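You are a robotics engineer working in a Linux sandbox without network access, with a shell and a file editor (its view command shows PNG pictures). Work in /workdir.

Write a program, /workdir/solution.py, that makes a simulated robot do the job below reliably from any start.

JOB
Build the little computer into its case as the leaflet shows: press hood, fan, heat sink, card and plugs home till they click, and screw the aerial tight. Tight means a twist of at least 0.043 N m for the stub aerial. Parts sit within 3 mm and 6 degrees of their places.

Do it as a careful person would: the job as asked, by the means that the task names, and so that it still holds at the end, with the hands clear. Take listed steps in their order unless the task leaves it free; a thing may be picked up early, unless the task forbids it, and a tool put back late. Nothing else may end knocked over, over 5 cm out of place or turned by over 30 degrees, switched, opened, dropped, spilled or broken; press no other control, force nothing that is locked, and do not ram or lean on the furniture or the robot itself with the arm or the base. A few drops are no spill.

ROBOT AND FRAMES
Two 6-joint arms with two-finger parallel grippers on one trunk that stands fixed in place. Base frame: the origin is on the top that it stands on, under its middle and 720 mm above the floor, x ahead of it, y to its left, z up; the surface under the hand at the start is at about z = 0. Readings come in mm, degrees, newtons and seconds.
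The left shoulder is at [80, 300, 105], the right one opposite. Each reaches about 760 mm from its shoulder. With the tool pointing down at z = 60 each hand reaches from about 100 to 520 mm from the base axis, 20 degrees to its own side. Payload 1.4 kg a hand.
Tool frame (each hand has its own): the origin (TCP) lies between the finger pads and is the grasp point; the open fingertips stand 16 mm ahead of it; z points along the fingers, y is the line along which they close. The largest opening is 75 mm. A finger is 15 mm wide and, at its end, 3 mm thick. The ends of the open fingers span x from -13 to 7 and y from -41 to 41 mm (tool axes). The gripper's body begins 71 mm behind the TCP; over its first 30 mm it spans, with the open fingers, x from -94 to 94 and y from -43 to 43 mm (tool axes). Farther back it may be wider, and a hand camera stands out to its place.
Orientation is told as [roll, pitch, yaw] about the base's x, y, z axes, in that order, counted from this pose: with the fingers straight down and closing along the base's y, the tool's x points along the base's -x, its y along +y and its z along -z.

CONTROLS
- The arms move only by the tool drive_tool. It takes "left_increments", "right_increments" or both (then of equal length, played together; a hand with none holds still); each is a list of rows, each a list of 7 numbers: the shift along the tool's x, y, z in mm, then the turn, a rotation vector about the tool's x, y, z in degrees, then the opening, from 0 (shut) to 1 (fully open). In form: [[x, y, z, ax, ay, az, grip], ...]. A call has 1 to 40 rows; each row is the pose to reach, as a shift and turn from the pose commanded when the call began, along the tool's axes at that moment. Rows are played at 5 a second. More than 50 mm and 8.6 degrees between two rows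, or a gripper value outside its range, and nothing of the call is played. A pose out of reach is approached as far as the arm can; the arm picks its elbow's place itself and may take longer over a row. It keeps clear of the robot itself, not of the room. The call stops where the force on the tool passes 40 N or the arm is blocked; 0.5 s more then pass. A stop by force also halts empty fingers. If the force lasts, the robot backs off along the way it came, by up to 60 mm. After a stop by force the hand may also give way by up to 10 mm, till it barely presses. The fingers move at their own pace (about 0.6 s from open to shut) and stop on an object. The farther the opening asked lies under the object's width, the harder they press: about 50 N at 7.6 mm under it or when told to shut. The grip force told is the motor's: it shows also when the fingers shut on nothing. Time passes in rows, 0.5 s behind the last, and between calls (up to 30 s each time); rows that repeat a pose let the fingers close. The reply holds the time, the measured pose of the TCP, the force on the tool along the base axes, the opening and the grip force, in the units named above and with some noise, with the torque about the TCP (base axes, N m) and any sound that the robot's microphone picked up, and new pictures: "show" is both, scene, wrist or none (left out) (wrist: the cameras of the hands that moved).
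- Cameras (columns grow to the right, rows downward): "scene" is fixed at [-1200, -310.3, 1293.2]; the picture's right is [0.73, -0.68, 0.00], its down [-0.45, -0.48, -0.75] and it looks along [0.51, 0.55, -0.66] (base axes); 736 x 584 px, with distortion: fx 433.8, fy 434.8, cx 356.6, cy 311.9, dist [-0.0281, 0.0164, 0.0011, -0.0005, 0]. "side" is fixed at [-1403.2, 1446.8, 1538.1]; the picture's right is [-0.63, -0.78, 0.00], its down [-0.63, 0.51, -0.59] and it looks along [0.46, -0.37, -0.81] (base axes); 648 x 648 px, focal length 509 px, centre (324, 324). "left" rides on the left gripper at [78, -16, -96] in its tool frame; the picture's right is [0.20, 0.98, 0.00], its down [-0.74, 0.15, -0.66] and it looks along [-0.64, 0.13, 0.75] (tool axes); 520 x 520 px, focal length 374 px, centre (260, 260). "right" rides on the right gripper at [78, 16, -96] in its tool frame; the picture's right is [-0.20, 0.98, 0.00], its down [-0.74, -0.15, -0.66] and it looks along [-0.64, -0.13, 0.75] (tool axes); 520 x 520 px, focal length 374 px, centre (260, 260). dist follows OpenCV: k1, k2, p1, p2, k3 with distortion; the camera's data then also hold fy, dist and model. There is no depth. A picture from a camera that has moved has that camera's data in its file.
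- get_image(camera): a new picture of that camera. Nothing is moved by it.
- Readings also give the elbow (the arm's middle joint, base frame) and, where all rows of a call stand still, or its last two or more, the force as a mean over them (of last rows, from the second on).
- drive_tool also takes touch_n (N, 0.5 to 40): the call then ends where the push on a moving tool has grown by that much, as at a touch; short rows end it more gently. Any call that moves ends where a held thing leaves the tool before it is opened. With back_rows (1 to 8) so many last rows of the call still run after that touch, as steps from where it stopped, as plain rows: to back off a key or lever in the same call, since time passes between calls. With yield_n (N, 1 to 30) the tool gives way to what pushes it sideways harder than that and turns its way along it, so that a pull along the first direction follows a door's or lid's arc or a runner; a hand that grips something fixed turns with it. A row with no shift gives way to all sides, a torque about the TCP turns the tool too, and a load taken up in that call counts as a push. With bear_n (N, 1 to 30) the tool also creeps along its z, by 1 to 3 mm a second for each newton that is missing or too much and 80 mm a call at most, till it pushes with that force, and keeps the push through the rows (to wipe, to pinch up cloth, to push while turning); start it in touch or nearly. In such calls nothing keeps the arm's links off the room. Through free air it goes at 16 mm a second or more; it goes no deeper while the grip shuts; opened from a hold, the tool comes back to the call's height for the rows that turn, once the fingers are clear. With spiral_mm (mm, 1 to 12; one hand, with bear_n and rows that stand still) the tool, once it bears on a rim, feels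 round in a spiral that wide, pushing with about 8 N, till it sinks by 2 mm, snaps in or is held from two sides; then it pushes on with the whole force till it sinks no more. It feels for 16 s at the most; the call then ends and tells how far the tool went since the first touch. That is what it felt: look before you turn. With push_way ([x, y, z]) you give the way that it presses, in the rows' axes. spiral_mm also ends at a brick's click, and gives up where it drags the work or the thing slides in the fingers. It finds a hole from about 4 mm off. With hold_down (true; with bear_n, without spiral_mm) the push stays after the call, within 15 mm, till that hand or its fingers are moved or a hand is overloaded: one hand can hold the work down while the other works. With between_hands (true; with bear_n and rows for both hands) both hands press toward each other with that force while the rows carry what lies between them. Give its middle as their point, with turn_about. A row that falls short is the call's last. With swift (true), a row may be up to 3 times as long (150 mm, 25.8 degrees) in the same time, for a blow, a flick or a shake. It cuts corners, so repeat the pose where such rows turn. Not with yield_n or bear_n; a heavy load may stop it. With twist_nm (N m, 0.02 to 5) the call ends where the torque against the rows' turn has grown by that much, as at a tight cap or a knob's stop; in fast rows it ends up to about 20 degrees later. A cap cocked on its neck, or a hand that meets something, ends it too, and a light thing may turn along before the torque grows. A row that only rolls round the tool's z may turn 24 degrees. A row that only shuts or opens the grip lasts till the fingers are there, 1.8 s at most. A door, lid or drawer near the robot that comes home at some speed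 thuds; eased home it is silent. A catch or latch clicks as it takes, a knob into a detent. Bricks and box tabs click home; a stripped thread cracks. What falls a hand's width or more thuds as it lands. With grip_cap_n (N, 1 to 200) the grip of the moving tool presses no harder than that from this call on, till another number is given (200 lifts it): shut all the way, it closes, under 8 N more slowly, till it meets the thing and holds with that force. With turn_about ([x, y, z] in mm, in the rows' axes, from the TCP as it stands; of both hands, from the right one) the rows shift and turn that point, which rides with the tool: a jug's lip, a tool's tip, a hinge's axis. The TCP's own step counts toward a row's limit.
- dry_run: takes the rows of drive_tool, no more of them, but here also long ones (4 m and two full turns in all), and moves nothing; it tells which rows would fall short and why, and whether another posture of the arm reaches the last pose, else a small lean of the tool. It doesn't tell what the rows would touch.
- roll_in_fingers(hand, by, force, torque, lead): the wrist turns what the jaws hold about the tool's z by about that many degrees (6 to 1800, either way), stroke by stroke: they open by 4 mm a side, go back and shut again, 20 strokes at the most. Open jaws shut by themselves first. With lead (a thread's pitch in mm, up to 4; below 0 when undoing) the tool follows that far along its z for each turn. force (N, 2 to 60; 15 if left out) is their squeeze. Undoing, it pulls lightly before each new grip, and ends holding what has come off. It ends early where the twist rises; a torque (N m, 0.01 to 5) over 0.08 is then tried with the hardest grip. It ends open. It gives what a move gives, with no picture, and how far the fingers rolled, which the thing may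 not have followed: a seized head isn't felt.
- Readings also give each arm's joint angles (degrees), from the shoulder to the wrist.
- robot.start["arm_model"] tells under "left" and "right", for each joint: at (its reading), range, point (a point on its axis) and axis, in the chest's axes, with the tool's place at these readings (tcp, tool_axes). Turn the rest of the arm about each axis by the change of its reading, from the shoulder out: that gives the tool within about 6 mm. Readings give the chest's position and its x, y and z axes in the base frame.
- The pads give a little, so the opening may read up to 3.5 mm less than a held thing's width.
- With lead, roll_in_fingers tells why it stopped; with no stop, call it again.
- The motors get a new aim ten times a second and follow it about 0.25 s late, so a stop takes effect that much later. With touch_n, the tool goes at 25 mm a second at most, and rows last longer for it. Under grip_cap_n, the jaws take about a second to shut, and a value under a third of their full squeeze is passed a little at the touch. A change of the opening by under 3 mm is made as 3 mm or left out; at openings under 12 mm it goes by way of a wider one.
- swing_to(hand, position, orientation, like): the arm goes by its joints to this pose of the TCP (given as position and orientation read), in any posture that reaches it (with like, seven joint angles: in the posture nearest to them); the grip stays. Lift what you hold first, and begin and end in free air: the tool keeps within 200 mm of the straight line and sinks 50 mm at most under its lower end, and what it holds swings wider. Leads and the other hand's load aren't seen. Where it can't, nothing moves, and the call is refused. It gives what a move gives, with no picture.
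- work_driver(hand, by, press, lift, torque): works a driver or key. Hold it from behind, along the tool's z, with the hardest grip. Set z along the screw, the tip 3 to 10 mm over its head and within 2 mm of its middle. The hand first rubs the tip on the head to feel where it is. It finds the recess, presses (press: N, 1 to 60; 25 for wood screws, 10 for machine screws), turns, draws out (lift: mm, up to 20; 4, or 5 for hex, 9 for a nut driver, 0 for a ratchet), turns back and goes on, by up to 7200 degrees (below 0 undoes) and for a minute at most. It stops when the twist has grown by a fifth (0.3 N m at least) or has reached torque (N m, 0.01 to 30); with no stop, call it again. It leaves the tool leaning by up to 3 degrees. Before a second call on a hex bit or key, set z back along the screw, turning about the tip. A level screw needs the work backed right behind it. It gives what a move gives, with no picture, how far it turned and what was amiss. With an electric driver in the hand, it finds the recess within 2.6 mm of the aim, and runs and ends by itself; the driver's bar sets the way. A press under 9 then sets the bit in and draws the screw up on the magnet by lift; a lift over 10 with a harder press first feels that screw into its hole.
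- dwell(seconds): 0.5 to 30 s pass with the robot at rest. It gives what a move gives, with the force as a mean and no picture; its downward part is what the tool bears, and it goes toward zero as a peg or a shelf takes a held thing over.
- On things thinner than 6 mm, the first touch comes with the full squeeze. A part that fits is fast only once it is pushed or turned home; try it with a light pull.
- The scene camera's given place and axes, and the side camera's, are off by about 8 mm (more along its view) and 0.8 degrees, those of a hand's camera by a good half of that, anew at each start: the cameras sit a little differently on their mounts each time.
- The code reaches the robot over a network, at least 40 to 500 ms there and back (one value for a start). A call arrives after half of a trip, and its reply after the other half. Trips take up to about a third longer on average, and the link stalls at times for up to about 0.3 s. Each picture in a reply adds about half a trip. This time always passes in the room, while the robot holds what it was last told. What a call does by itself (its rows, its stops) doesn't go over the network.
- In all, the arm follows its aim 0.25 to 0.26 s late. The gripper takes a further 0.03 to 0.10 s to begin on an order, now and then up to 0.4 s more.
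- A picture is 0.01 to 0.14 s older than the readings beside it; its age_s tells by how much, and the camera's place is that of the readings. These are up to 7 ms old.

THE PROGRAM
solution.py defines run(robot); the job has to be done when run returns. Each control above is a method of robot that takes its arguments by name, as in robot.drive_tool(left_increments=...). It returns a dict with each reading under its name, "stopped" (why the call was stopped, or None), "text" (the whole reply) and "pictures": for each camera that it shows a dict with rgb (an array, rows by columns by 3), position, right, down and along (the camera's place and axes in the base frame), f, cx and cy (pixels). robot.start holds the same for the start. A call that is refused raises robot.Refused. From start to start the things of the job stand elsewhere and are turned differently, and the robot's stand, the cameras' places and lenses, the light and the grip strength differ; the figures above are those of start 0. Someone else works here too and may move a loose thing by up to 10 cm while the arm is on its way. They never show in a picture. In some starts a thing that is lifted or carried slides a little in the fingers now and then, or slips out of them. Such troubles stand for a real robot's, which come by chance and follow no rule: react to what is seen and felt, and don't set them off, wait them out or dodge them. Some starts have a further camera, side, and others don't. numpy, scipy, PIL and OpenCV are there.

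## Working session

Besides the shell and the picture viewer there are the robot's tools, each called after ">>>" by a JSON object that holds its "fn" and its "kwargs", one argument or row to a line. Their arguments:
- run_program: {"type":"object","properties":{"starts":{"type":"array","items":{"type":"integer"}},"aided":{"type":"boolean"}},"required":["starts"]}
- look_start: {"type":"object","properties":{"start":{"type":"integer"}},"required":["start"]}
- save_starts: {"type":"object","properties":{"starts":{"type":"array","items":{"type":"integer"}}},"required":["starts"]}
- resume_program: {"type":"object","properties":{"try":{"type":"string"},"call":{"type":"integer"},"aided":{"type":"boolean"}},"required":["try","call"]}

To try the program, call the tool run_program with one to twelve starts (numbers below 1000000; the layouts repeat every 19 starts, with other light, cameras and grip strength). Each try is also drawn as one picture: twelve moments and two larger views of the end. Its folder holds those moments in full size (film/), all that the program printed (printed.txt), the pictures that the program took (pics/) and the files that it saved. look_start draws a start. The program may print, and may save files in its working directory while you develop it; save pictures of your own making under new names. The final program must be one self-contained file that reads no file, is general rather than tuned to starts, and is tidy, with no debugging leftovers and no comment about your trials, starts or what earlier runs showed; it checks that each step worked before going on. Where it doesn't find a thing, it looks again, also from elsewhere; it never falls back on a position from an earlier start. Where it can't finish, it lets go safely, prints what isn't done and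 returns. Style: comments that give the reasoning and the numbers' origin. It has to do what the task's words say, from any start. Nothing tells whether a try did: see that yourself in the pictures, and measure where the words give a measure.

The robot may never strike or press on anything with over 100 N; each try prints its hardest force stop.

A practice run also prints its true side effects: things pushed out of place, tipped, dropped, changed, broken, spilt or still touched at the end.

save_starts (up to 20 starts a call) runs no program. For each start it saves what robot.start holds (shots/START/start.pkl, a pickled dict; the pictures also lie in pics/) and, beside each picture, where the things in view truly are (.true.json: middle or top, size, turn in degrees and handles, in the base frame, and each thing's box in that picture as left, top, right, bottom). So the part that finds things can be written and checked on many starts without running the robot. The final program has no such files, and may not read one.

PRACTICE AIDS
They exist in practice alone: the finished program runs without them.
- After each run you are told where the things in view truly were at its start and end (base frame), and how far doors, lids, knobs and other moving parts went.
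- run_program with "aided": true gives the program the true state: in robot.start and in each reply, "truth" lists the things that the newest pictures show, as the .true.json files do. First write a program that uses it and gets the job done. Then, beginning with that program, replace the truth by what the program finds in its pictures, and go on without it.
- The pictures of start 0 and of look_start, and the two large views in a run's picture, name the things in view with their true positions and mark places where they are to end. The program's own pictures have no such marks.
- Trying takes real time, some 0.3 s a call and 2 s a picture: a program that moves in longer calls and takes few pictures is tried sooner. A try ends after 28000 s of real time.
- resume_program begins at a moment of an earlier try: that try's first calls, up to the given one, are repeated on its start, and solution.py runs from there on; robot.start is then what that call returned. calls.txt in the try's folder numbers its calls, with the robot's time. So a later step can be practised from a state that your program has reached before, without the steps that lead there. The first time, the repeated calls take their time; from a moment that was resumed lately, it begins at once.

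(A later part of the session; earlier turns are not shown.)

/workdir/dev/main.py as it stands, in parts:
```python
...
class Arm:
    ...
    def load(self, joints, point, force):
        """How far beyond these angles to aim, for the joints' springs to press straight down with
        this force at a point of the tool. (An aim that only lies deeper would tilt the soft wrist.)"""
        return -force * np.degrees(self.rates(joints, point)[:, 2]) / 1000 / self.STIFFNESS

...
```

```bash
cd /workdir; cat src/p7_job.py
```

```text
# ---------------------------------------------------------------------------------------------
# The job.

class Job(Planner):
    # Where to aim in turn, in the tool's x and y, if a part that looks lined up does not go in.
    # Its place in the fingers is least sure along x, toward the camera.
    ASIDES = ((0, 0), (0, 0), (1, 0), (-1, 0), (0, 0.9), (0, -0.9), (1.9, 0), (-1.9, 0), (1, 1), (-1, -1), (1, -1), (-1, 1))

    def __init__(self, robot):
        super().__init__(robot)
        self.origin = None  # a plan that puts the held part back
        self.taken = None   # how the part sat in the fingers when its way in was planned
        self.tight = False

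    def top_of(self, name):
        return carry(self.belief.where(name), PARTS[name].shape.sparse)[:, 2].max()

    def seat_of(self, plan):
        return self.belief.where(plan.host) @ plan.seat

    def over(self, side, goal, rise, slant=False, **options):
        self.park(OTHER[side])
        self.travel(side, self.above(side, goal, rise, slant), show="wrist", **options)

    def behold(self, side, name):
        """Measures a part and what it stands on; one of the two must be seen."""
        names = self.hosts(name) + [name]
        if not any(self.look(side, *names)):
            raise self.lose(name)

    # --- Taking a part.

    def straddle(self, part, hold):
        """Brings the open fingers down on both sides of the part."""
        side, arm, belief = hold.side, self.arms[hold.side], self.belief
        # The fingers line up just over the part's top, where a landing's swing touches nothing.
        rise, slant, hindered = self.clearing(part, hold), self.is_loose(part), 0
        self.over(side, belief.where(part.name) @ hold.grasp, rise, slant, grip=(hold.width + self.SPARE) / WIDEST)
        for i in range(10):
            self.behold(side, part.name)
            hover = self.reach(side, raised(belief.where(part.name) @ hold.grasp, rise, slant), lean=25, margin=5)
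            error = diff(belief.tool_at(side, hover), belief.where(side))
            print("  hover", error.round(2), arm.surprise.round(2))  #D
            if norm(error[:2]) > 1.8 + 0.2 * i or abs(error[2]) > 3 + 0.2 * i or norm(error[3:]) > 1.8 + 0.2 * i:
                self.land(side, hover, slant, show="wrist")
                continue
            for j in range(3):
                self.glide(side, belief.where(part.name) @ hold.grasp, show="wrist")
                self.behold(side, part.name)
                error = diff(belief.where(part.name) @ hold.grasp, belief.where(side))
                print("  down", error.round(2), arm.surprise.round(2), arm.reply[side + "_ft_force"])  #D
                if norm(error[:2]) < 2.6 + 0.4 * j + 0.1 * i and abs(error[2]) < 2.5 + 0.6 * j and norm(error[3:]) < 4:
                    return
                if norm(error[:3]) > (5 if j else 8) or abs(error[1]) > 5:  # the hand stands on something
                    hindered += 1
                    break
            self.withdraw(side, part.name)
            if hindered > 1:
                break
        raise Trouble(f"the fingers do not get round the {part.name}")

    def check_grip(self, side):
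        """The pads give, so the opening reads up to 3.5 mm less than the part's width."""
        opening = self.arms[side].opening
        if not self.hold.width - 4.2 < opening < self.hold.width + 3.5:
            raise Trouble(f"the fingers stand {opening} mm apart, for a part of {self.hold.width}")

    def pick(self, part, hold):
        side, arm, belief = hold.side, self.arms[hold.side], self.belief
        self.hold = hold
        self.straddle(part, hold)
        self.origin = Plan(0, hold, belief.parent[part.name], belief.local[part.name])
        arm.drive([arm.aim] * 2, grip=0, grip_cap_n=200, show="wrist")
        self.check_grip(side)
        belief.attach(part.name, side)
        self.held[side] = part.name
        self.stir(part.name, self.CLOSING)
        self.look(side, part.name)
        self.glide(side, raised(belief.where(side), 25, self.origin.host == "table"), show="wrist")
        self.check_grip(side)
        self.look(side, part.name)
        print("  lifted", arm.opening, diff(inv(hold.grasp), belief.local[part.name]).round(2), arm.surprise.round(2))  #D

    def stir(self, name, spread):
        self.belief.loosen(name, self.in_fingers(name, spread))
        self.stirred.add(name)

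    # --- Putting it in.

    def offset(self, part, plan):
        """Looks how far the part is from its seat, in the seat's axes; also tells whether both were seen."""
        side, root = plan.hold.side, self.root(plan.host)
        around = [name for name in ("hood", root, "board") if name == root or root == "base" and name in self.seated]
        if self.held[side]:
            self.check_grip(side)
        *place, load = self.look(side, *around, part.name)
        if False in place and True not in place:
            raise self.lose(root)
        if self.held[side] and norm(diff(self.taken, self.belief.local[part.name])[3:]) > 8:
            raise Slid(f"the {part.name} has turned in the fingers")
        error = diff(self.seat_of(plan), self.belief.where(part.name))
        print("  offset", part.name, error.round(2), place, load, self.arms[side].surprise.round(2), self.arms[side].reply[side + "_ft_force"], self.arms[side].reply["time_s"])  #D
        return error, any(place) and load is not False

    def line_up(self, part, plan, aside):
        """Brings the held part to hang where the shoulder alone will swing it onto its place, and
        returns its height. Each landing scatters by about 0.6 mm, so it is repeated until one is good."""
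        side, arm, belief = plan.hold.side, self.arms[plan.hold.side], self.belief
        hover, low, unseen = part.lead + self.HOVER, False, 0
        for i in range(16):
            (error, seen), local = self.offset(part, plan), belief.local[part.name]
            goal = flat(*belief.where(side)[:2, :2] @ aside) @ self.seat_of(plan) @ flat(z=part.lead)
            passing = flat(*belief.where(plan.host)[:2, :2] @ part.inward) @ goal
            miss = diff(goal, belief.tool_at(side, arm.swing(arm.joints, local[:3, 3], error[2] - part.lead)) @ local)
            if part.turns == ROUND:
                miss[5] = 0
            print("  miss", miss.round(2))  #D
            if seen and norm(miss[:2]) < part.play + 0.04 * i and abs(error[2] - hover) < 3 and norm(miss[3:]) < 1.2 + 0.08 * i:
                return error[2]
            unseen += not seen
            if unseen > 3:
                raise Trouble(f"the {part.name} and its place are not both in view")
            # The first landing at a new place may be 5 mm off, so it keeps clear of everything;
            # a part that has come to rest on something, or is not seen, goes back up there.
            if low:
                ready = error[2] < hover + 3.5 and arm.push() < 6
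            else:
                ready = error[2] < part.clear + 6 and norm(diff(passing, belief.where(part.name))[:2]) < 2.5 + 0.15 * i
            if seen and ready:
                joints = arm.swing(self.reach(side, (goal if low else passing) @ inv(local), 3, 3), local[:3, 3], -self.HOVER)
            else:
                joints = self.reach(side, flat(z=part.clear - part.lead) @ passing @ inv(local), 8, 4)
            low = seen and ready
            self.land(side, joints, show="wrist")
        raise Trouble(f"the {part.name} does not come to hang over its place")

    def touched(self, plan):
        """A touch may shift the base or the holder on the table."""
        if plan.host != "table":
            self.belief.loosen(self.root(plan.host), (0.3, 0.3, 0.02, 0.02, 0.02, 0.2))

    def dip(self, plan, drop):
        """Lowers the held part by the shoulder alone: several joints would not keep in step. Where
        it meets something, each mm that is left over presses with about 0.7 N."""
        side, arm = plan.hold.side, self.arms[plan.hold.side]
        rows = [arm.swing(arm.aimed(), self.foot(side), d) for d in np.linspace(0, drop, int(drop / 3) + 2)[1:]]
        self.bear(side, rows + rows[-1:] * 2, show="wrist")
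        self.touched(plan)

    def lower(self, plan, height):
        """Sinks the held part to this height over its seat at 20 mm a second, and lets it bear with about 4 N."""
        side, arm = plan.hold.side, self.arms[plan.hold.side]
        local = self.belief.local[self.held[side]]
        rows = self.line_to(side, flat(z=height - 1) @ self.seat_of(plan) @ inv(local), 4)
        self.bear(side, rows + [rows[-1] + arm.load(rows[-1], local[:3, 3], 3)] * 3, show="wrist")
        self.touched(plan)

    def press(self, plan):
        """Presses the held part straight down, harder and harder, until something clicks.
        Push fits need up to 24 N; the gears' give costs a tenth of what is asked."""
        side, arm = plan.hold.side, self.arms[plan.hold.side]
        clicks, start = arm.clicks, arm.joints
        for low, high in ((4, 20), (20, 27), (27, 34)):
            loads = [arm.load(start, self.foot(side), force) for force in (*np.linspace(low, high, 5)[1:], high, high)]
            self.bear(side, [start + load + arm.LAG * np.clip(load, -1, 1) for load in loads])
            print("  press", high, arm.reply[side + "_ft_force"], (arm.joints - start).round(1))  #D
            if arm.clicks > clicks or arm.reply["stopped"]:
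                break
        self.touched(plan)
        self.stir(self.held[side], self.PRESSED)

    def relax(self, side):
        """Takes the push off, or the hand would plunge when it lets go."""
        for _ in range(3):
            self.bear(side, [self.arms[side].joints] * 2, show="wrist")
            print("  relaxed", self.arms[side].reply[side + "_ft_force"])  #D
            if self.arms[side].push() < 6:
                break

    def insert(self, part, plan):
        """Puts the held part on its pins, socket or stud, and presses it till it clicks."""
        side, arm, belief = plan.hold.side, self.arms[plan.hold.side], self.belief
        snaps, rest = (part.clicks, part.rest) if plan.host == part.host else (False, 0)
        self.taken = belief.local[part.name]
        self.over(side, self.seat_of(plan) @ inv(self.taken), part.clear)
        clicks = arm.clicks
        # Seen from low down, a slim upright part measures up to 1.3 mm further from the camera than it is.
        eye = carry(inv(self.taken), belief.local[side + " eye"][:3, 3])
        bias = np.interp(np.degrees(np.arctan2(eye[2], norm(eye[:2]))), (45, 66), (1.3, 0)) * (part.name in IN_HOLDER)
        for aside in np.array(self.ASIDES) - (bias, 0):
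            height = self.line_up(part, plan, aside)
            self.dip(plan, height - part.lead + 6)
            error, _ = self.offset(part, plan)
            print("  DIPPED", part.name, aside, error.round(1))  #D
            if error[2] < part.caught and norm(error[:2]) < 4:
                if part.lead > 6 and error[2] > rest + 1.5:
                    self.lower(plan, rest)
                if snaps and arm.clicks == clicks:
                    self.press(plan)
                self.relax(side)
                if snaps and arm.clicks > clicks:
                    return
                # A click may go unheard. Short of it a part stands 3 mm high or more, so one that is seen down is home.
                error, seen = self.offset(part, plan)
                if error[2] < rest + 2 and (seen or not snaps):
                    return
            print("RETRY", part.name)  #D
            self.glide(side, flat(z=part.clear - error[2]) @ belief.where(side), show="wrist")
        raise Trouble(f"the {part.name} does not go in")

    # --- Letting go.

    def withdraw(self, side, name):
        """Draws the open fingers up clear of the part."""
        tool = self.belief.where(side)
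        self.glide(side, raised(tool, self.top_of(name) + 15 - carry(tool, TIPS)[2], self.is_loose(PARTS[name])), show="wrist")

    def release(self, side, host):
        arm, belief, name = self.arms[side], self.belief, self.held[side]
        belief.attach(name, host)
        belief.loosen(name, self.play_of(name) / 4)
        self.held[side] = None
        arm.drive([arm.aim] * 2, grip=(self.hold.width + 7) / WIDEST)
        self.withdraw(side, name)

    def settle(self, part, plan):
        """Lets go of a part that is home. One that has clicked is fast; the others must be seen to stay."""
        side, home = plan.hold.side, plan.seat @ flat(z=part.rest)
        self.seated.append(part.name)
        self.release(side, part.host)
        seen = self.look(side, *self.hosts(part.name), part.name)[-1]
        error = diff(home, self.belief.local[part.name])
        print("  settled", part.name, seen, error.round(1))  #D
        if not part.clicks and (seen is False or norm(error[:3]) > 3 or norm(error[3:5 if part.turns == ROUND else 6]) > 6):
            self.seated.remove(part.name)
            raise Trouble(f"the {part.name} has not stayed in its place")
        self.belief.put(part.name, part.host, home, (0.3, 0.3, 0.2, 0.3, 0.3, 0.4))

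    def stand(self, part, plan):
        """Brings the held part down on the table."""
        side, belief = plan.hold.side, self.belief
        self.over(side, self.seat_of(plan) @ inv(belief.local[part.name]), 25)
        for height in (25, 14):
            self.check_grip(side)
            self.look(side, part.name)
            self.land(side, self.reach(side, flat(z=height) @ self.seat_of(plan) @ inv(belief.local[part.name])), show="wrist")
        # With nothing else in view the table's height is in doubt by some mm, so the part is felt down.
        for depth in (2, 6, 10):
            self.lower(plan, -depth)
            print("  set down", depth, diff(self.seat_of(plan), belief.where(part.name)).round(1), self.arms[side].push())  #D
            if diff(self.seat_of(plan), belief.where(part.name))[2] > -depth:
                break
        self.relax(side)

    def set_down(self, part, plan):
        """Leaves the held part on the table, or back in the holder."""
        (self.stand if plan.host == "table" else self.insert)(part, plan)
        self.release(plan.hold.side, plan.host)
        if plan.host == "table":
            self.stand_on_table(part.name, self.belief.where(part.name), 5)

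    # --- The aerial.

    def round_aerial(self, side, yaw):
        return Hold(side, flat(0, 0, PARTS["aerial"].holds[0][2] + 2, yaw) @ DOWN @ pose(-TIPS), 10.8)

    def stroke_room(self):
        """The hand, and the yaws from and to which it can best turn round the aerial: up to 160 degrees."""
        at, options = self.belief.where("aerial"), []
        for side in self.arms:
            eases = [self.ease(PARTS["aerial"], self.round_aerial(side, yaw), at, 0, self.SPARE, self.EASY) for yaw in range(0, 360, 20)] * 2
            for first, count in itertools.product(range(18), range(2, 9)):
                least = min(eases[first:first + count + 1])
                if least > -np.inf:
                    options.append((count + least / 4, side, 20 * (first + count), 20 * first))
        if not options:
            raise Trouble("no hand can turn round the aerial")
        return max(options)[1:]

    def stroke(self, side, grasps, squeeze):
        """One stroke clockwise with a light push, and back with open fingers. Returns the twist at
        its end; with no squeeze, that is the wrist's own friction."""
        arm, belief = self.arms[side], self.belief
        poses = [belief.where("aerial") @ grasp for grasp in grasps]
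        if squeeze:
            arm.drive([arm.aim] * 2, grip=0, grip_cap_n=squeeze)
            self.check_grip(side)
        self.bear(side, [row + arm.load(row, TIPS, 3 * bool(squeeze)) for row in self.rows_through(side, poses[1:])])
        twist = arm.reply[side + "_wrist_torque"][2]
        print("  stroke", squeeze, twist, arm.opening, arm.reply[side + "_ft_force"])  #D
        self.bear(side, [arm.joints])
        arm.drive([arm.aim] * 2, grip=(self.hold.width + 11) / WIDEST)
        rows = self.rows_through(side, poses[-2::-1])
        self.play(side, rows[:1], rows[1:] + rows[-1:] * 3, show="wrist")
        belief.loosen("aerial", (0.1, 0.1, 0.4, 0.3, 0.3, 0))
        self.look(side, "base", "hood", "aerial")
        print("  back", diff(poses[0], belief.where(side)).round(1), arm.surprise.round(2), belief.local["aerial"][:3, 3].round(1))  #D
        return twist

    def screw(self):
        """Turns the aerial down stroke by stroke; its thread has three turns. The fingers limit the
        twist: squeezing with about 24 N they slip on it at some 0.12 N m, far under what strips it."""
        side, start, end = self.stroke_room()
        grasps = [self.round_aerial(side, yaw).grasp for yaw in np.linspace(start, end, int(np.ceil((start - end) / 7)) + 1)]
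        self.hold = self.round_aerial(side, start)
        self.straddle(PARTS["aerial"], self.hold)
        friction, twists = self.stroke(side, grasps, 0), []
        for turned in range(0, 7 * 360, start - end):
            twists.append(self.stroke(side, grasps, 20 if turned < 5 * 360 else 40) - friction)
            # The reading scatters by 0.015 N m: two strokes must show well over the 0.043 that is asked.
            if len(twists) > 1 and min(twists[-2:]) > 0.075:
                self.tight = True
                break
        self.withdraw(side, "aerial")
        print("SCREWED", turned, friction, np.round(twists, 2))  #D
        if not self.tight:
            raise Trouble("the aerial does not get tight")

    # --- From the first look to the last.

    def begin(self):
        for side in self.arms:
            self.see_fingers(side, self.picture(side))
        for side in self.arms:
            self.play(side, [self.PARKED])
        self.survey()
        self.robot.mark(self, "surveyed")  #D

    def advance(self, part):
        """Brings one part from wherever it is into its place."""
        for name in self.wanted():
            if not self.merits[name] and name in ("base", "holder" if part.name in IN_HOLDER else part.name):
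                raise Missing(f"the {name} is nowhere to be seen")
        for _ in range(3):
            if part.name in self.seated:
                break
            plan = self.choose(part)
            print("PLAN", part.name, plan.hold.side, plan.hold.width, plan.hold.lean, plan.host, round(plan.merit, 1))  #D
            if part.name not in self.held.values():
                self.pick(part, plan.hold)
                self.robot.mark(self, part.name[:4] + "_picked")  #D
            if plan.host == "table":
                self.set_down(part, plan)
            else:
                self.insert(part, plan)
                self.settle(part, plan)
                self.robot.mark(self, part.name[:4] + "_done")  #D
        if part.name not in self.seated:
            raise Trouble(f"the {part.name} finds no place to be taken from")
        if part.name == "aerial":
            self.screw()

    def recover(self, keep):
        """Gets the hands out of trouble: up into free air, and empty unless they keep their load."""
        for side, arm in self.arms.items():
            name = self.held[side]
            arm.steady()
            if name:
                arm.drive([arm.aim] * 3)  # fingers that have lost their part take a moment to shut
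                if arm.opening < self.hold.width - 4.2:
                    self.dropped(side)
            elif self.hold and self.hold.side == side and arm.grip < 0.01 < arm.opening - 1:
                arm.drive([arm.aim] * 2, grip=(self.hold.width + self.SPARE) / WIDEST)
            tool = self.belief.where(side)
            if tool[2, 3] < 135:
                self.play(side, self.leg(side, arm.joints, 140))
            if self.held[side] and not keep:
                self.set_down(PARTS[name], self.origin)

    def dropped(self, side):
        name, self.held[side] = self.held[side], None
        self.stand_on_table(name, self.belief.where(name), 60)
        self.merits[name] = 0.0
        self.robot.mark(self, "dropped")  #D

    def install(self, part):
        self.hold, self.failed, trouble = None, [], None
        for _ in range(10):
            try:
                if trouble:
                    self.recover(keep=isinstance(trouble, (Missing, Slid)))
                    if isinstance(trouble, Missing) or not all(self.merits.values()):
                        self.survey()
                return self.advance(part)
            except Trouble as new:
                print(f"Trouble with the {part.name}: {new}.")
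                trouble = new
                if self.hold and not isinstance(new, (Missing, Slid)):
                    self.failed.append(self.hold)
        raise Trouble(f"the {part.name} has failed ten times")

    def finish(self):
        """Leaves the hands empty and clear, as far as that can be done safely."""
        for action in (lambda: self.recover(keep=False), lambda: self.park("left"), lambda: self.park("right")):
            try:
                action()
            except Trouble as trouble:
                print(f"While clearing the hands: {trouble}.")


def run(robot):
    job = Job(robot)
    parts = [part for part in PARTS.values() if part.host]
    try:
        job.begin()
        for part in parts:
            job.install(part)
    except Trouble as trouble:
        print(f"Giving up: {trouble}.")
    job.finish()
    undone = [f"the {part.name} is not in its place" for part in parts if part.name not in job.seated]
    undone += [] if job.tight else ["the aerial is not tight"]
    print("Not done: " + "; ".join(undone) + "." if undone else "Done: all parts are in, and the aerial is tight.")
```

```bash
cd /workdir; cat dev/seek1.py dev/probe3.py dev/hooks.py dev/build.py dev/rp.py dev/probe2.py
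```

```text
from rp import *
import time
WHITE=(-0.1,0.22,0.85),(0.08,0.12,0.4)
COL={'board':[PURPLE],'heat sink':[COPPER],'card':[GREEN,DARK],'hood':[TEAL],'fan':[DARK,ORANGE],'aerial':[DARK],'receiver':[WHITE],'stick':[RED]}
def rests(part):
    sides=[pose(turn=(90,0,0))@flat(yaw=a) for a in range(0,360//len(part.turns),90)]
    return [np.eye(4),pose(turn=(180,0,0))]+sides
def about(point,m): return pose(point)@m@pose(-point)
def spot(job,side,picture,name,dbg=False):
    part=PARTS[name]; shape=part.shape; eye=job.belief.where(side+' eye'); others=job.hiders(side,name)
    colour=np.max([picture.likeness(c) for c in COL[name]],0)
    inner=shape.middle+0.6*(shape.sparse-shape.middle)
    shift=np.diag([1,1,1,1e-6,1e-6,1e-6])
    def tinted(at): return picture.sample(colour,picture.project(carry(at,inner))[None]).mean()
    def rate(at,reach):
        k=picture.visible(shape,at,others)
        votes,at=picture.slide(shape,at,shift,k,reach,80)
        return votes*np.sqrt(picture.lines(shape,at,k)[3].sum())*min(tinted(at)+0.1,0.6),at
    def best(found,n):
        out=[]
        for m,at in sorted(found,key=lambda f:-f[0]):
            if len(out)==n: break
            if all(norm(d[:3])>6 or norm(d[3:])>12 for d in (diff(o@pose(shape.middle),at@pose(shape.middle)) for _,o in out)): out.append((m,at))
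        return out
    # candidates
    blob=cv2.blur(picture.likeness(COL[name][0]),(15,15))
    px=dots(range(10,515,10),range(10,515,10)); rays=np.c_[(px-picture.centre)/picture.focal,np.ones(len(px))]
    down=rays@eye[2,:3]; pts=rays*((10-eye[2,3])/np.minimum(down,-.2))[:,None]
    v=picture.sample(blob,px[None])[0]*(norm(pts)<330)*~others[-1][0].hides(inv(others[-1][1])[:3,3],carry(inv(others[-1][1]),pts),2)
    found=[]; nc=0
    while v.max()>0.4 and nc<12:
        i=v.argmax(); near=norm(pts-pts[i])<max(shape.radius,25)
        w=v*near; p=carry(eye,w@pts/w.sum()); v=v*~near; nc+=1
        for rest in rests(part):
            for yaw in range(0,360 if abs(rest[2,2])<.5 else 360//len(part.turns),12):
                at=flat(yaw=yaw)@rest@pose(-shape.middle); at=pose((*p[:2],2-carry(at,shape.sparse)[:,2].min()))@at
                found.append(rate(inv(eye)@at,int(15+0.8*shape.radius)))
    if not found: return [],0
    beam=best(found,8)
    for turn,n in ((14,6),(10,5),(5,4)):
        found=list(beam)
        for _,at in beam:
            c=carry(at,shape.middle)
            for t in itertools.product((-1,0,1),repeat=3):
                if any(t): found.append(rate(about(c,pose(turn=turn*unit(np.array(t,float))))@at,8))
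            for s in (-.05,.05): found.append(rate(pose(c*s)@at,6))
        beam=best(found,n)
    to=adjoint(pose(shape.middle)); fits=[]
    for _,at in beam:
        ray=np.r_[unit(inv(at)[:3,3]-shape.middle),0,0,0]
        cov=to@(np.diag([4,4,4,25,25,25])+64*np.outer(ray,ray))@to.T
        fit=picture.search(shape,at,cov,others)
        fits.append(((fit.score-.3)*np.sqrt(fit.pixels)*min(tinted(fit.at)+.1,.6),fit,tinted(fit.at)))
    return sorted(fits,key=lambda f:-f[0]),nc
def one(i):
    d=D[i]; job=state(d['run'],d['state']); txt=''; ims=[]
    for v in d['views']:
        t0=time.process_time(); pic=feed(job,v['side'],v['reply']); fits,nc=spot(job,v['side'],pic,d['name']); eye=job.belief.where(v['side']+' eye'); sh=PARTS[d['name']].shape; t=v['truth']
        txt+=f"\n{i:2d} {d['name']:9s} t{t['tilt']:3d} nc{nc:2d} {time.process_time()-t0:4.1f}s "
        for e,f,c in fits[:3]:
            w=eye@f.at; tilt=np.degrees(np.arccos(w[2,2])); err=carry(w,sh.middle)-t['centre']
            ok=norm(err[:2])<8 and abs(tilt-t['tilt'])<15
            txt+=f" | {'OK' if ok else '--'} e{e:4.1f} s{f.score:.2f} c{c:.2f} dt{tilt-t['tilt']:4.0f} d{norm(err[:2]):4.1f} z{err[2]:4.0f}"
    return txt
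D=pickle.load(open('drops.pkl','rb'))
if __name__=='__main__':
    from multiprocessing import Pool
    ids=[int(a) for a in sys.argv[1:]] or sorted((i for i in range(60) if i not in (13,21,29,37,44,51,17,25,33,12,19,27)),key=lambda i:D[i]['name'])
    with Pool(2) as p:
        for t in p.imap(one,ids): print(t,end='',flush=True)
"""Drops each part mid-carry and photographs it."""
import sys,time,random; sys.path.insert(0,'/workdir/dev')
from hooks import *
def peer(job,point,turn):
    b=job.belief
    for side in sorted(job.arms,key=lambda s:norm(point-b.where(s+' foot')[:2,3])):
        out=point-b.where(side+' foot')[:2,3]
        for lean in (0,15,30,-15,45):
            goal=flat(*point,0,np.degrees(np.arctan2(out[1],out[0])))@pose(turn=(0,-lean,0))@flat(z=110,yaw=turn)@DOWN
            try:
                j=job.reach(side,goal,2,3); job.park(OTHER[side]); job.travel(side,j,grip=1,show='wrist'); return side
            except Trouble: pass
def run(robot):
    quiet(); robot=Log(robot); job=Job(robot); install(job); job.begin(); b=job.belief
    for name in ('aerial','receiver','stick','heat sink','card','fan','board','hood'):
        part=PARTS[name]
        try:
            for s in job.arms: job.park(s)
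            hold=next((h for _,h in job.takes(part)[:12] if job.gets_there(h,b.where(name),job.clearing(part,h),job.is_loose(part),.3)),None)
            if hold is None: say(name,'no hold'); continue
            job.pick(part,hold); side=hold.side; arm=job.arms[side]
            goal=arm.joints.copy(); p=b.where(side)[:2,3]
            for k in range(30):
                q=np.array([random.uniform(200,400),random.uniform(-200,200)+(120 if side=='left' else -120)])
                T=b.where(side).copy(); T[:2,3]=q; T[2,3]=110
                try: stops=job.route(side,job.reach(side,T,25,3)); break
                except Trouble: stops=None
            way=arm.through([arm.aimed()]+stops)[:40]; k=random.randint(1,len(way)-1)
            rows=arm.rows([arm.forward(j) for j in way+way[-1:]*min(3,40-len(way))]); key=side+'_increments'
            for r in rows[key][k:]: r[6]=(hold.width+4)/75
            arm.read(robot.drive_tool(**rows)); arm.grip=(hold.width+4)/75; arm.steady(); z=b.tool_at(side,way[k])[:3,3]
            job.held[side]=None; job.stand_on_table(name,b.where(name),60); job.recover(False)
            r=robot.dwell(seconds=3); t=truth_of(robot.get_image(camera='scene'),name) or truth_of(r,name)
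            if t is None:
                s=peer(job,z[:2],0); t=s and truth_of(job.arms[s].reply,name)
            if not t: say(name,'unseen',z.round()); continue
            job.stand_on_table(name,flat(*t['centre'][:2]),60); views=[]
            for turn in (40,-50):
                s=peer(job,np.array(t['centre'][:2]),turn)
                if s:
                    t=truth_of(job.arms[s].reply,name) or t; b.moved(s)
                    robot.note('drop',name=name,side=s,truth=t,eye=b.where(s+' eye'),pic=job.arms[s].reply['pictures'][s],n=robot.n); views.append(robot.n)
            say(name,'from',z.round(),'to',t['centre'],'tilt',t['tilt'],'dist',round(norm(z[:2]-t['centre'][:2])),views)
            save(job,'drop_'+name[:4])
        except Trouble as e:
            say(name,'trouble',e)
            try: job.held={s:None for s in job.arms}; job.recover(False)
            except Trouble: pass
"""Development hooks: logs, overlays, truth-based finding."""
import sys,os,time,pickle; sys.path.insert(0,'/workdir/dev')
import main
from viz import *
from rec import Rec
REAL=sys.stdout
def quiet(): sys.stdout=open('verbose.txt','w',buffering=1)
def say(*a,**k): print(*a); print(*a,file=REAL,flush=True,**k)
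TRUE={'base':'case base','holder':'plug holder','board':'computer board','heat sink':'heat sink','card':'servo card','hood':'case hood','fan':'cooling fan','aerial':'stub aerial','receiver':'trackball receiver','stick':'memory stick'}
def extra(r): return [l for l in r['text'].split('\n') if not l.startswith(('left_','right_','chest','time','head','stops so far')) and 'joints allow' not in l and 'mean force' not in l]
def truth_of(r,name):
    for t in r.get('truth') or []:
        if t['name']==TRUE[name]: return t
class Log(Rec):
    def __getattr__(s,n):
        fn=Rec.__getattr__(s,n)
        def call(**kw):
            r=fn(**kw); s.last=r if 'time_s' in r else s.__dict__.get('last',r); s.dry=r['text'] if n=='dry_run' else s.__dict__.get('dry'); e=extra(r) if 'text' in r else []
            if (e and n not in('get_image','dry_run')) or r.get('stopped'): print(f'   [{s.n} {n} t={r.get("time_s")}]',r.get('stopped'),e,flush=True)
            return r
        return call
def install(job):
    os.makedirs('ov',exist_ok=True)
    cls=type(job); see0=cls.see; look0=cls.look
    def see(self,side,picture,name,*a,**k):
        t=time.process_time(); before=self.belief.local[name]
        ok=see0(self,side,picture,name,*a,**k); _,fit,others,at=self.last
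        print(f'   see {self.robot.n} {name} {fit.score:.2f} px {fit.pixels:.0f} innov',diff(at,fit.at) if fit.score else None,'own',diff(before,self.belief.local[name]),f'{time.process_time()-t:.2f}s',{True:'',False:'FAIL',None:'HIDDEN'}[ok],flush=True)
        self._items.append((PARTS[name].shape,fit.at if fit.score else at,others)); self._txt+=f'\n{name} {fit.score:.2f}'; self._pic=picture
        self.robot.note('fit',name=name,side=side,at=fit.at,score=fit.score,info=fit.info,joints=self.arms[side].joints,world=self.belief.where(name))
        return ok
    def look(self,side,*names,**k):
        self._items=[]; self._txt=f'{self.robot.n}'
        out=look0(self,side,*names,**k)
        if self._items: cv2.imwrite(f'ov/{self.robot.n:03d}.jpg',draw(self._pic,self._items,size=760,text=self._txt,pad=25),[1,92])
        return out
    cls.see=see; cls.look=look; job._items=[]; job._txt=''
def save(job,tag):
    rob=job.robot; job.robot=None
    rep={}
    for h,a in job.arms.items(): a.robot=None; rep[h]=a.reply; a.reply=None
    st={k:v for k,v in job.__dict__.items() if k not in('last','_items','_pic')}
    pickle.dump(st,open(f'state_{rob.n:03d}_{tag}.pkl','wb'))
    job.robot=rob
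    for h,a in job.arms.items(): a.robot=rob; a.reply=rep[h]
    print('STATE',rob.n,tag,'t',rob.last.get('time_s'),'cpu',round(time.process_time(),1),flush=True)
def restore(robot,path):
    job=Job.__new__(Job); job.__dict__.update(pickle.load(open(path,'rb'))); job.robot=robot
    robot.n=int(os.path.basename(path).split('_')[1])
    for a in job.arms.values():
        a.robot=robot; a.reply=dict(robot.start); a.reply['pictures']={}
    robot.last=robot.start
    return job
class Stop(Exception): pass
STOP_AT=()
def mark(self,job,tag):
    save(job,tag)
    if tag in STOP_AT: raise Stop
Log.mark=mark
def summary():
    L=open('verbose.txt').read().split('\n')
    n=lambda k: sum(l.lstrip().startswith(k) for l in L)
    out=[l[:150] for l in L if l.startswith(('Trouble','Giving','While','Not done','Done'))]
    print('plans',*[l.split()[-5][0]+l.split()[-1]+('T' if 'table' in l else '') for l in L if l.startswith('PLAN')],'| retry',*[l[6:10] for l in L if l.startswith('RETRY')],'| wide',*[l.split()[1][:4] for l in L if l.lstrip().startswith('WIDE')],'|',*out,file=REAL)
def dev_run(robot):
    quiet(); robot=Log(robot)
    job0=main.Job.__init__
    def init(self,r): job0(self,r); install(self)
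    main.Job.__init__=init
    try: main.run(robot)
    except Stop: print('Giving up: stopped for development')
    finally:
        print('END',robot.n,robot.last.get('time_s'),time.process_time(),flush=True); summary()
"""python build.py [dev|final]"""
import glob,sys
src=''.join(open(f).read() for f in sorted(glob.glob('/workdir/src/p*.py')))
open('/workdir/dev/main.py','w').write(src)
mode=sys.argv[1] if len(sys.argv)>1 else ''
if mode=='final':
    open('/workdir/solution.py','w').write(''.join(l for l in src.splitlines(True) if not l.rstrip().endswith('#D')))
if mode=='dev':
    open('/workdir/solution.py','w').write("import sys; sys.path.insert(0,'/workdir/dev')\nfrom hooks import dev_run as run\n")
import sys,pickle,os; sys.path.insert(0,'/workdir/dev')
from viz import *; from rec import load
import main
def calls(run):
    L=load(f'/workdir/runs/{run}/log.pkl'); return [None]+[e for e in L[1:] if e[0]!='note'],L
def state(run,fn):
    job=Job.__new__(Job); job.__dict__.update(pickle.load(open(f'/workdir/runs/{run}/{fn}','rb'))); return job
def feed(job,side,rep):
    job.arms[side].read(rep); return job.picture(side)
import sys,time; sys.path.insert(0,'/workdir/dev')
from hooks import *
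def run(robot):
    quiet(); robot=Log(robot); job=restore(robot,'/workdir/runs/025_start88/state_278_heat_done.pkl')
    b=job.belief; part=PARTS['card']; at=b.where('card')
    for s in job.arms: job.park(s)
    for skew in (-30,-20,-10,0,10,20,30):
        line=f'skew {skew}: '
        for lean in (0,10,15,20,24,28,35):
            tips=flat(0,0,12+6.3*np.sin(np.radians(lean)),skew)
            best=''
            for flip in (0,180):
                g=tips@flat(yaw=flip)@DOWN@pose(turn=(0,-lean,0))@pose(-TIPS)
                for sg in (1,-1):
                    g=tips@flat(yaw=flip)@DOWN@pose(turn=(0,sg*lean,0))@pose(-TIPS)
                    t=at@g
                    if t[1,0]>0 or t[2,0]<-0.01: continue
                    h=Hold('right',g,4.7,lean); e=job.ease(part,h,at,20,24)
                    ok=[w for w in (0.7,0.35,0.1) if job.gets_there(h,at,job.clearing(part,h),True,w)]
                    best=f'{e:5.1f}/{max(ok,default=0):4}'
            line+=f' L{lean} {best}'
        say(line)
    # handover
    A,B='left','right'
    toolA=pose((300,0,230))@flat(yaw=-70)@pose(turn=(0,-90,0))@DOWN
    say(toolA.round(2))
    for roll in (0,90):
        j=b.joints_for(A,toolA@flat(yaw=roll),np.array([-50,20,110,-20,90,0.]))
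        say('A joints',j)
        job.arms[A].grip=0.25
        job.play(A,[j]*3,show='both')
        T=b.where(A)
        for lean in (0,20,35):
            line=f'roll {roll} lean {lean}: '
            for yaw in (0,45,90,135,180):
                far=None
                for d in (80,60,45,30,20,10,0):
                    tb=pose(carry(T,TIPS))@flat(yaw=70)@pose(turn=(0,-lean,0))@flat(yaw=yaw-70)@DOWN@pose(-TIPS-(0,0,d))
                    jb=b.joints_for(B,tb)
                    if jb is None or job.arms[B].slack(jb)<0: continue
                    arm=job.arms[B]; arm.grip=0.45
                    ok=arm.passes([arm.forward(q) for q in arm.through([arm.aimed(),np.r_[job.PARKED[:5],jb[5]]+(0,-10,-10,0,0,0),b.joints_for(B,tb@pose((0,0,-60))) if b.joints_for(B,tb@pose((0,0,-60))) is not None else jb,jb])])
                    print(roll,lean,yaw,d,ok,robot.dry[:300])
                    if ok: far=(d,round(gap(hand_shape(19),T,hand_shape(34),tb,40)))
                line+=f' y{yaw}:{far}'
            say(line)
```

```bash
cd /workdir/dev; cat > _t.py <<'E'
from rp import *
D=pickle.load(open('drops.pkl','rb'))
from collections import defaultdict
g=defaultdict(list)
for i,d in enumerate(D):
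    if d['views']:
        t=d['views'][0]['truth']; g[d['name']].append((i,t['tilt'],round(t['centre'][2])))
for k,v in g.items(): print(k,v)
print(D[0]['views'][0]['truth'])
E
python _t.py; grep -l "dropped" ../runs/*/verbose.txt | head -40; ls ../runs | wc -l; df -h /workdir | tail -1
```

```text
aerial [(0, 100, 11), (7, 90, 6), (14, 90, 6), (22, 99, 10), (30, 90, 16), (38, 0, 58), (45, 0, 46), (52, 111, 24)]
receiver [(1, 0, 25), (8, 90, 4), (15, 90, 4), (23, 90, 14), (31, 109, 12), (39, 121, 16), (46, 0, 25), (53, 90, 4)]
stick [(2, 90, 4), (9, 90, 16), (16, 100, 14), (24, 0, 39), (32, 90, 4), (40, 90, 9), (47, 90, 4), (54, 90, 4)]
heat sink [(3, 0, 9), (10, 0, 9), (17, 0, 9), (25, 0, 9), (33, 0, 9), (41, 90, 11), (48, 0, 9), (55, 180, 9)]
card [(4, 97, 3), (11, 0, 13), (18, 0, 13), (26, 97, 3), (34, 180, 13), (42, 0, 13), (49, 0, 13), (56, 69, 8)]
fan [(5, 0, 8), (12, 0, 8), (19, 0, 8), (27, 0, 8), (35, 28, 15), (43, 0, 8), (50, 90, 19), (57, 0, 8)]
hood [(6, 0, 22), (13, 0, 22), (21, 0, 22), (29, 0, 22), (37, 0, 22), (44, 0, 22), (51, 0, 22), (59, 0, 22)]
board [(20, 0, 9), (28, 8, 15), (36, 11, 16), (58, 0, 9)]
{'name': 'stub aerial', 'centre': [333.0, -177.0, 11.0], 'size': [12.0, 12.0, 92.0], 'yaw': -107.0, 'tilt': 100, 'foot_top_z': [-5.0, 27.0]}
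../runs/027_start206/verbose.txt
../runs/027_start210/verbose.txt
114
/dev/vda        252G   20G   62G  25% /
```

```bash
cd /workdir; for r in 025_start83 025_start91 027_start206 027_start210; do echo == $r; grep -v '^   see\|^   sight' runs/$r/verbose.txt | grep -n -B6 -A3 -m1 "left the tool\|Trouble" | cut -c1-260; done
```

```text
== 025_start83
24-  hover [ -0.5   -4.12 -59.32   0.11  -0.33  -1.05] [ 0.57  0.23 -0.31 -0.18 -0.81  0.11]
25-  hover [ 3.38  4.2  -2.13 -0.49  0.18 -0.72] [-0.35 -0.17 -0.29  0.25  0.45 -0.01]
26-  hover [ 0.52  1.04 -1.11 -0.35 -0.04 -0.36] [-0.07 -0.13  0.02 -0.05  0.22  0.06]
27-  down [ 1.35  0.47  0.01 -0.08  0.11 -0.48] [ 0.   -0.03 -0.01  0.05  0.24  0.  ] [-0.8, -0.1, 2.0]
28-  lifted 21.3 [ 0.1  -1.49 -0.03 -0.05 -0.13 -0.09] [-0.11  0.73  0.62 -0.21  0.18 -0.02]
29-STATE 113 heat_picked t 125.7 cpu 20.9
30:   [116 drive_tool t=128.3] stopped in row 7 (left hand): the held thing left the tool; the commanded pose is now the measured one ['stopped in row 7 (left hand): the held thing left the tool; the commanded pose is now the measured one']
31-Trouble with the heat sink: the left arm was stopped: stopped in row 7 (left hand): the held thing left the tool; the commanded pose is now the measured one.
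32-Trouble with the heat sink: the heat sink is nowhere to be seen.
33-Trouble with the heat sink: the heat sink is nowhere to be seen.
== 025_start91
30-PLAN heat sink right 22 0 board 6.3
31-  hover [  8.38   5.8  -58.32  -0.27   0.8    1.37] [-0.31 -0.21  0.52 -0.36 -0.27  0.06]
32-  hover [ 0.79 -1.64 -1.18  0.23  0.05 -0.13] [-0.14 -0.07 -0.18  0.08  0.2  -0.15]
33-  down [ 1.23 -0.58  1.08 -0.11  0.13  0.17] [-0.04  0.27 -0.02  0.   -0.06 -0.06] [-0.5, -0.3, 2.0]
34-  lifted 21.6 [ 1.33 -0.38  2.12 -0.59 -0.17  0.08] [ 0.    0.34  0.22 -0.18 -0.03 -0.11]
35-STATE 126 heat_picked t 175.6 cpu 24.7
36:   [129 drive_tool t=180.1] stopped in row 10 (right hand): the held thing left the tool; the commanded pose is now the measured one ['stopped in row 10 (right hand): the held thing left the tool; the commanded pose is now the measured one']
37-Trouble with the heat sink: the right arm was stopped: stopped in row 10 (right hand): the held thing left the tool; the commanded pose is now the measured one.
38-Trouble with the heat sink: no hand can bring the heat sink to its place.
39-Trouble with the heat sink: no hand can bring the heat sink to its place.
== 027_start206
98-STATE 218 card_done t 214.0 cpu 30.5
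99-SWAY 0.7
100-PLAN hood left 58.7 0 table -1.1
101-  hover [  6.27  -0.84 -34.59   0.84   0.96   0.34] [ 0.32 -0.02 -0.12  0.18 -0.5   0.29]
102-  hover [ 1.9  -0.62  0.11  0.36  0.32 -0.17] [-0.08 -0.26  0.44  0.06 -0.3   0.07]
103-  down [-1.94 -0.33 -0.35  0.3  -0.2  -0.18] [-0.16  0.11 -0.31 -0.05 -0.14 -0.06] [0.2, 0.5, 1.9]
104:   [259 drive_tool t=253.0] stopped in row 6 (left hand): the held thing left the tool; the commanded pose is now the measured one ['stopped in row 6 (left hand): the held thing left the tool; the commanded pose is now the measured one']
105-Trouble with the hood: the left arm was stopped: stopped in row 6 (left hand): the held thing left the tool; the commanded pose is now the measured one.
106-   [260 swing_to t=253.8] stopped (left hand): the held thing left the tool; the commanded pose is now the measured one ['stopped (left hand): the held thing left the tool; the commanded pose is now the measured one']
107-STATE 261 dropped t 255.0 cpu 52.5
== 027_start210
9-STATE 96 boar_picked t 83.8 cpu 15.8
10-  set down 2 [ 1.1 -0.3  3.7  0.1 -0.2  0.1] 11.4
11-  relaxed [0.4, -1.4, 1.3]
12-SWAY 0.7
13-PLAN board right 16 0 base -0.0
14-  hover [  2.95   9.16 -60.26  -0.22   0.7    0.69] [ 0.52 -0.38  0.98 -0.35 -0.4  -0.02]
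15:Trouble with the board: the board is not where it was.
16-SWAY 0.7
17-PLAN board right 16 0 base -5.1
18-  hover [  6.38   6.46 -60.48  -0.28   0.79   0.88] [ 0.45 -0.28  0.63 -0.2  -0.3   0.11]
```

```bash
cd /workdir; grep -v '^   see\|^   sight' runs/031_start237/verbose.txt | grep -A60 "aeri_done" | cut -c1-200 | head -70; for r in runs/031_*; do grep SCREWED $r/verbose.txt | cut -c1-150; done
```

```text
STATE 429 aeri_done t 328.9 cpu 48.4
  hover [ 1.77  2.71 -9.62  0.57 -0.89  1.14] [-0.07  0.78 -0.15  0.39  0.   -0.14]
  hover [-0.13 -0.02 -3.02  0.58 -0.18  0.07] [-0.04 -0.39 -0.18 -0.02 -0.08  0.15]
  down [-0.06  0.52 -0.99  0.23 -0.05  0.03] [ 0.06 -0.28  0.28 -0.28 -0.01  0.06] [-0.2, -0.5, 2.0]
  stroke 0 0.02 24.4 [2.3, 6.1, 1.8]
  back [ 0.3 -0.2  2.7 -0.7  0.  -0.1] [ 0.14  0.56 -0.34  0.17  0.24 -0.23] [26.3 17.9 11.5]
  stroke 20 0.03 9.7 [3.4, 3.4, 2.8]
  back [ 1.   0.4  0.6 -0.2  0.  -0.1] [-0.1   0.14 -0.08  0.07  0.07 -0.27] [26.4 17.9 11.2]
  stroke 20 0.04 9.9 [2.6, 3.2, 4.7]
  back [-0.9  0.   0.3  0.1 -0.2  0. ] [ 0.19 -0.07  0.1  -0.28  0.16  0.14] [26.4 17.8 11.2]
  stroke 20 0.01 9.7 [2.9, 4.0, 3.9]
  back [ 1.4  0.1  0.2 -0.1 -0.   0.1] [-0.16  0.09 -0.05 -0.03  0.17 -0.09] [26.6 17.7 10.8]
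  stroke 20 0.02 9.9 [2.1, 4.7, 3.6]
  back [-0.1  0.9 -0.6 -0.1  0.1  0. ] [ 0.11 -0.06  0.03  0.13  0.17  0.13] [26.6 17.7 10.4]
  stroke 20 0.06 9.9 [2.7, 3.4, 4.8]
  back [ 0.3  1.3 -0.6 -0.1 -0.2  0.3] [-0.03 -0.17  0.01  0.1  -0.14  0.16] [26.7 17.7 10.3]
  stroke 20 0.06 9.9 [2.2, 4.1, 4.1]
  back [ 1.2  0.7  0.9 -0.1 -0.   0.1] [-0.13 -0.03  0.21 -0.2   0.12 -0.16] [26.8 17.7  9.9]
  stroke 20 0.15 9.9 [3.6, 3.4, 4.2]
  back [ 0.6 -0.3  0.1 -0.   0.2 -0.3] [ 0.1   0.12 -0.08 -0.06  0.36 -0.24] [26.9 17.7  9.8]
   [503 drive_tool t=471.4] stopped in row 24 (right hand): the held thing left the tool; the commanded pose is now the measured one ['stopped in row 24 (right hand): the held thing left the tool; the
  stroke 20 -0.04 0.0 [-0.2, -0.7, -0.5]
  back [ 0.9  0.3  1.7 -0.4  0.3 -0.7] [ 0.12  0.25  0.1  -0.04  0.54 -0.73] [26.9 17.7 10.1]
  stroke 20 0.19 9.9 [2.7, 3.5, 3.3]
  back [-0.5  1.  -0.1 -0.2 -0.2  0.2] [ 0.09  0.06 -0.14  0.23 -0.11  0.26] [27.  17.7  9.8]
   [519 drive_tool t=502.9] stopped in row 24 (right hand): the held thing left the tool; the commanded pose is now the measured one ['stopped in row 24 (right hand): the held thing left the tool; the
  stroke 20 -0.06 0.0 [-0.7, 0.1, -0.8]
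  back [ 0.6  1.2  1.1 -0.3  0.3 -0.9] [ 0.15 -0.03  0.32 -0.04  0.49 -0.8 ] [26.9 17.7 10. ]
   [527 drive_tool t=519.3] stopped in row 24 (right hand): the held thing left the tool; the commanded pose is now the measured one ['stopped in row 24 (right hand): the held thing left the tool; the
  stroke 20 -0.01 0.0 [0.1, -0.3, 0.6]
   [529 drive_tool t=520.0] stopped in row 1 (right hand): the held thing left the tool; the commanded pose is now the measured one ['stopped in row 1 (right hand): the held thing left the tool; the c
  back [ 2.  -0.3  1.9 -0.3  0.5 -0.2] [-0.02  0.39 -0.01 -0.17  0.7  -0.28] [27.  17.7 10.1]
  stroke 20 0.16 9.9 [3.2, 4.0, 3.8]
  back [-0.5  1.2  0.2 -0.1 -0.4  0.3] [-0.02 -0.11  0.14 -0.04 -0.09  0.17] [27.  17.7  9.8]
   [543 drive_tool t=549.6] stopped in row 22 (right hand): the held thing left the tool; the commanded pose is now the measured one ['stopped in row 22 (right hand): the held thing left the tool; the
  stroke 40 -0.02 0.0 [-0.6, 0.1, -0.9]
  back [-0.4  1.6  1.1 -0.5  0.3 -1.8] [ 0.34 -0.09  0.4   0.16  0.43 -1.53] [27.1 17.7 10.1]
   [551 drive_tool t=564.9] stopped in row 22 (right hand): the held thing left the tool; the commanded pose is now the measured one ['stopped in row 22 (right hand): the held thing left the tool; the
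  stroke 40 -0.05 0.0 [-0.2, -1.6, -0.8]
Trouble with the aerial: a move was refused: row 3 steps farther than a row can; nothing moved.
  hover [  2.99  -1.24 -14.28   1.02  -0.02   0.7 ] [ 0.12  0.25 -0.1   1.01 -0.07 -0.02]
  hover [-1.78  0.64 -2.    0.32 -0.37  0.13] [ 0.18 -0.24 -0.14  0.05 -0.06  0.39]
  down [-0.76 -0.06 -1.09  0.25 -0.11  0.12] [-0.16 -0.06  0.1  -0.26  0.    0.02] [0.0, -0.1, 2.4]
  stroke 0 0.04 25.1 [2.2, 5.1, 1.6]
  back [ 1.5 -0.5  2.9 -0.5  0.1  0.1] [-0.05  0.47 -0.12 -0.18  0.17 -0.22] [26.9 17.7  9.7]
  stroke 20 0.15 9.9 [2.7, 3.5, 2.6]
  back [ 0.9  0.5  0.5 -0.1  0.1 -0.1] [-0.01 -0.02  0.12 -0.12  0.17 -0.23] [27.  17.8  9.4]
   [585 drive_tool t=617.2] stopped in row 24 (right hand): the held thing left the tool; the commanded pose is now the measured one ['stopped in row 24 (right hand): the held thing left the tool; the
  stroke 20 0.03 0.0 [-0.1, -0.8, -0.3]
  back [ 0.6  0.7  1.4 -0.2  0.3 -1.3] [ 0.17 -0.09  0.46 -0.21  0.48 -1.3 ] [27.  17.8  9.7]
  stroke 20 0.02 5.8 [5.0, 4.2, 4.1]
   [595 drive_tool t=633.9] stopped in row 1 (right hand): the held thing left the tool; the commanded pose is now the measured one ['stopped in row 1 (right hand): the held thing left the tool; the c
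  back [ 1.1  1.1  1.3 -0.1  0.5  0.1] [ 0.17  0.02  0.37 -0.26  0.69  0.11] [27.  17.8  9.8]
  stroke 20 0.13 9.9 [3.8, 4.5, 4.2]
  back [ 0.1  0.7  0.5 -0.2 -0.2  0.1] [-0.02  0.09 -0.02  0.06 -0.11 -0.04] [27.1 17.7  9.6]
  stroke 20 0.2 9.9 [3.7, 3.3, 4.0]
  back [-0.1 -0.5 -0.4 -0.2 -0.  -0.1] [ 0.08  0.26 -0.4   0.24  0.21 -0.17] [27.2 17.7  9.5]
SCREWED 640 0.04 [ 0.11 -0.01 -0.02  0.09  0.16]
SWAY 0.7
PLAN receiver right 18 20 board -18.9
  hover [ -3.74   1.13 -20.38  -2.15   1.68  -0.75] [-0.28 -1.14 -0.01  0.49 -0.67 -0.02]
SCREWED 1120 0.03 [ 0.04 -0.02  0.04  0.01  0.02 -0.01  0.14  0.16]
SCREWED 1120 0.02 [0.04 0.02 0.   0.06 0.03 0.02 0.18 0.17]
SCREWED 640 0.04 [ 0.11 -0.01 -0.02  0.09  0.16]
SCREWED 1120 0.08 [-0.01 -0.04 -0.02 -0.01 -0.04  0.    0.11  0.13]
SCREWED 1120 0.02 [0.03 0.04 0.02 0.05 0.04 0.01 0.12 0.19]
SCREWED 960 -0.01 [0.09 0.05 0.04 0.08 0.05 0.08 0.14]
SCREWED 1120 0.03 [-0.01 -0.02  0.   -0.01 -0.01 -0.02  0.13  0.14]
SCREWED 1120 0.03 [ 0.    0.02 -0.01  0.01  0.03  0.    0.12  0.12]
SCREWED 1120 0.05 [ 0.02 -0.01 -0.03  0.    0.    0.    0.12  0.09]
SCREWED 1120 0.05 [-0.01 -0.03  0.02  0.02 -0.04 -0.01  0.16  0.16]
SCREWED 1120 0.05 [-0.05 -0.02 -0.01  0.02  0.01  0.    0.16  0.17]
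SCREWED 1440 0.04 [ 0.01  0.   -0.01  0.04  0.01 -0.02  0.12  0.07  0.17  0.15]
```

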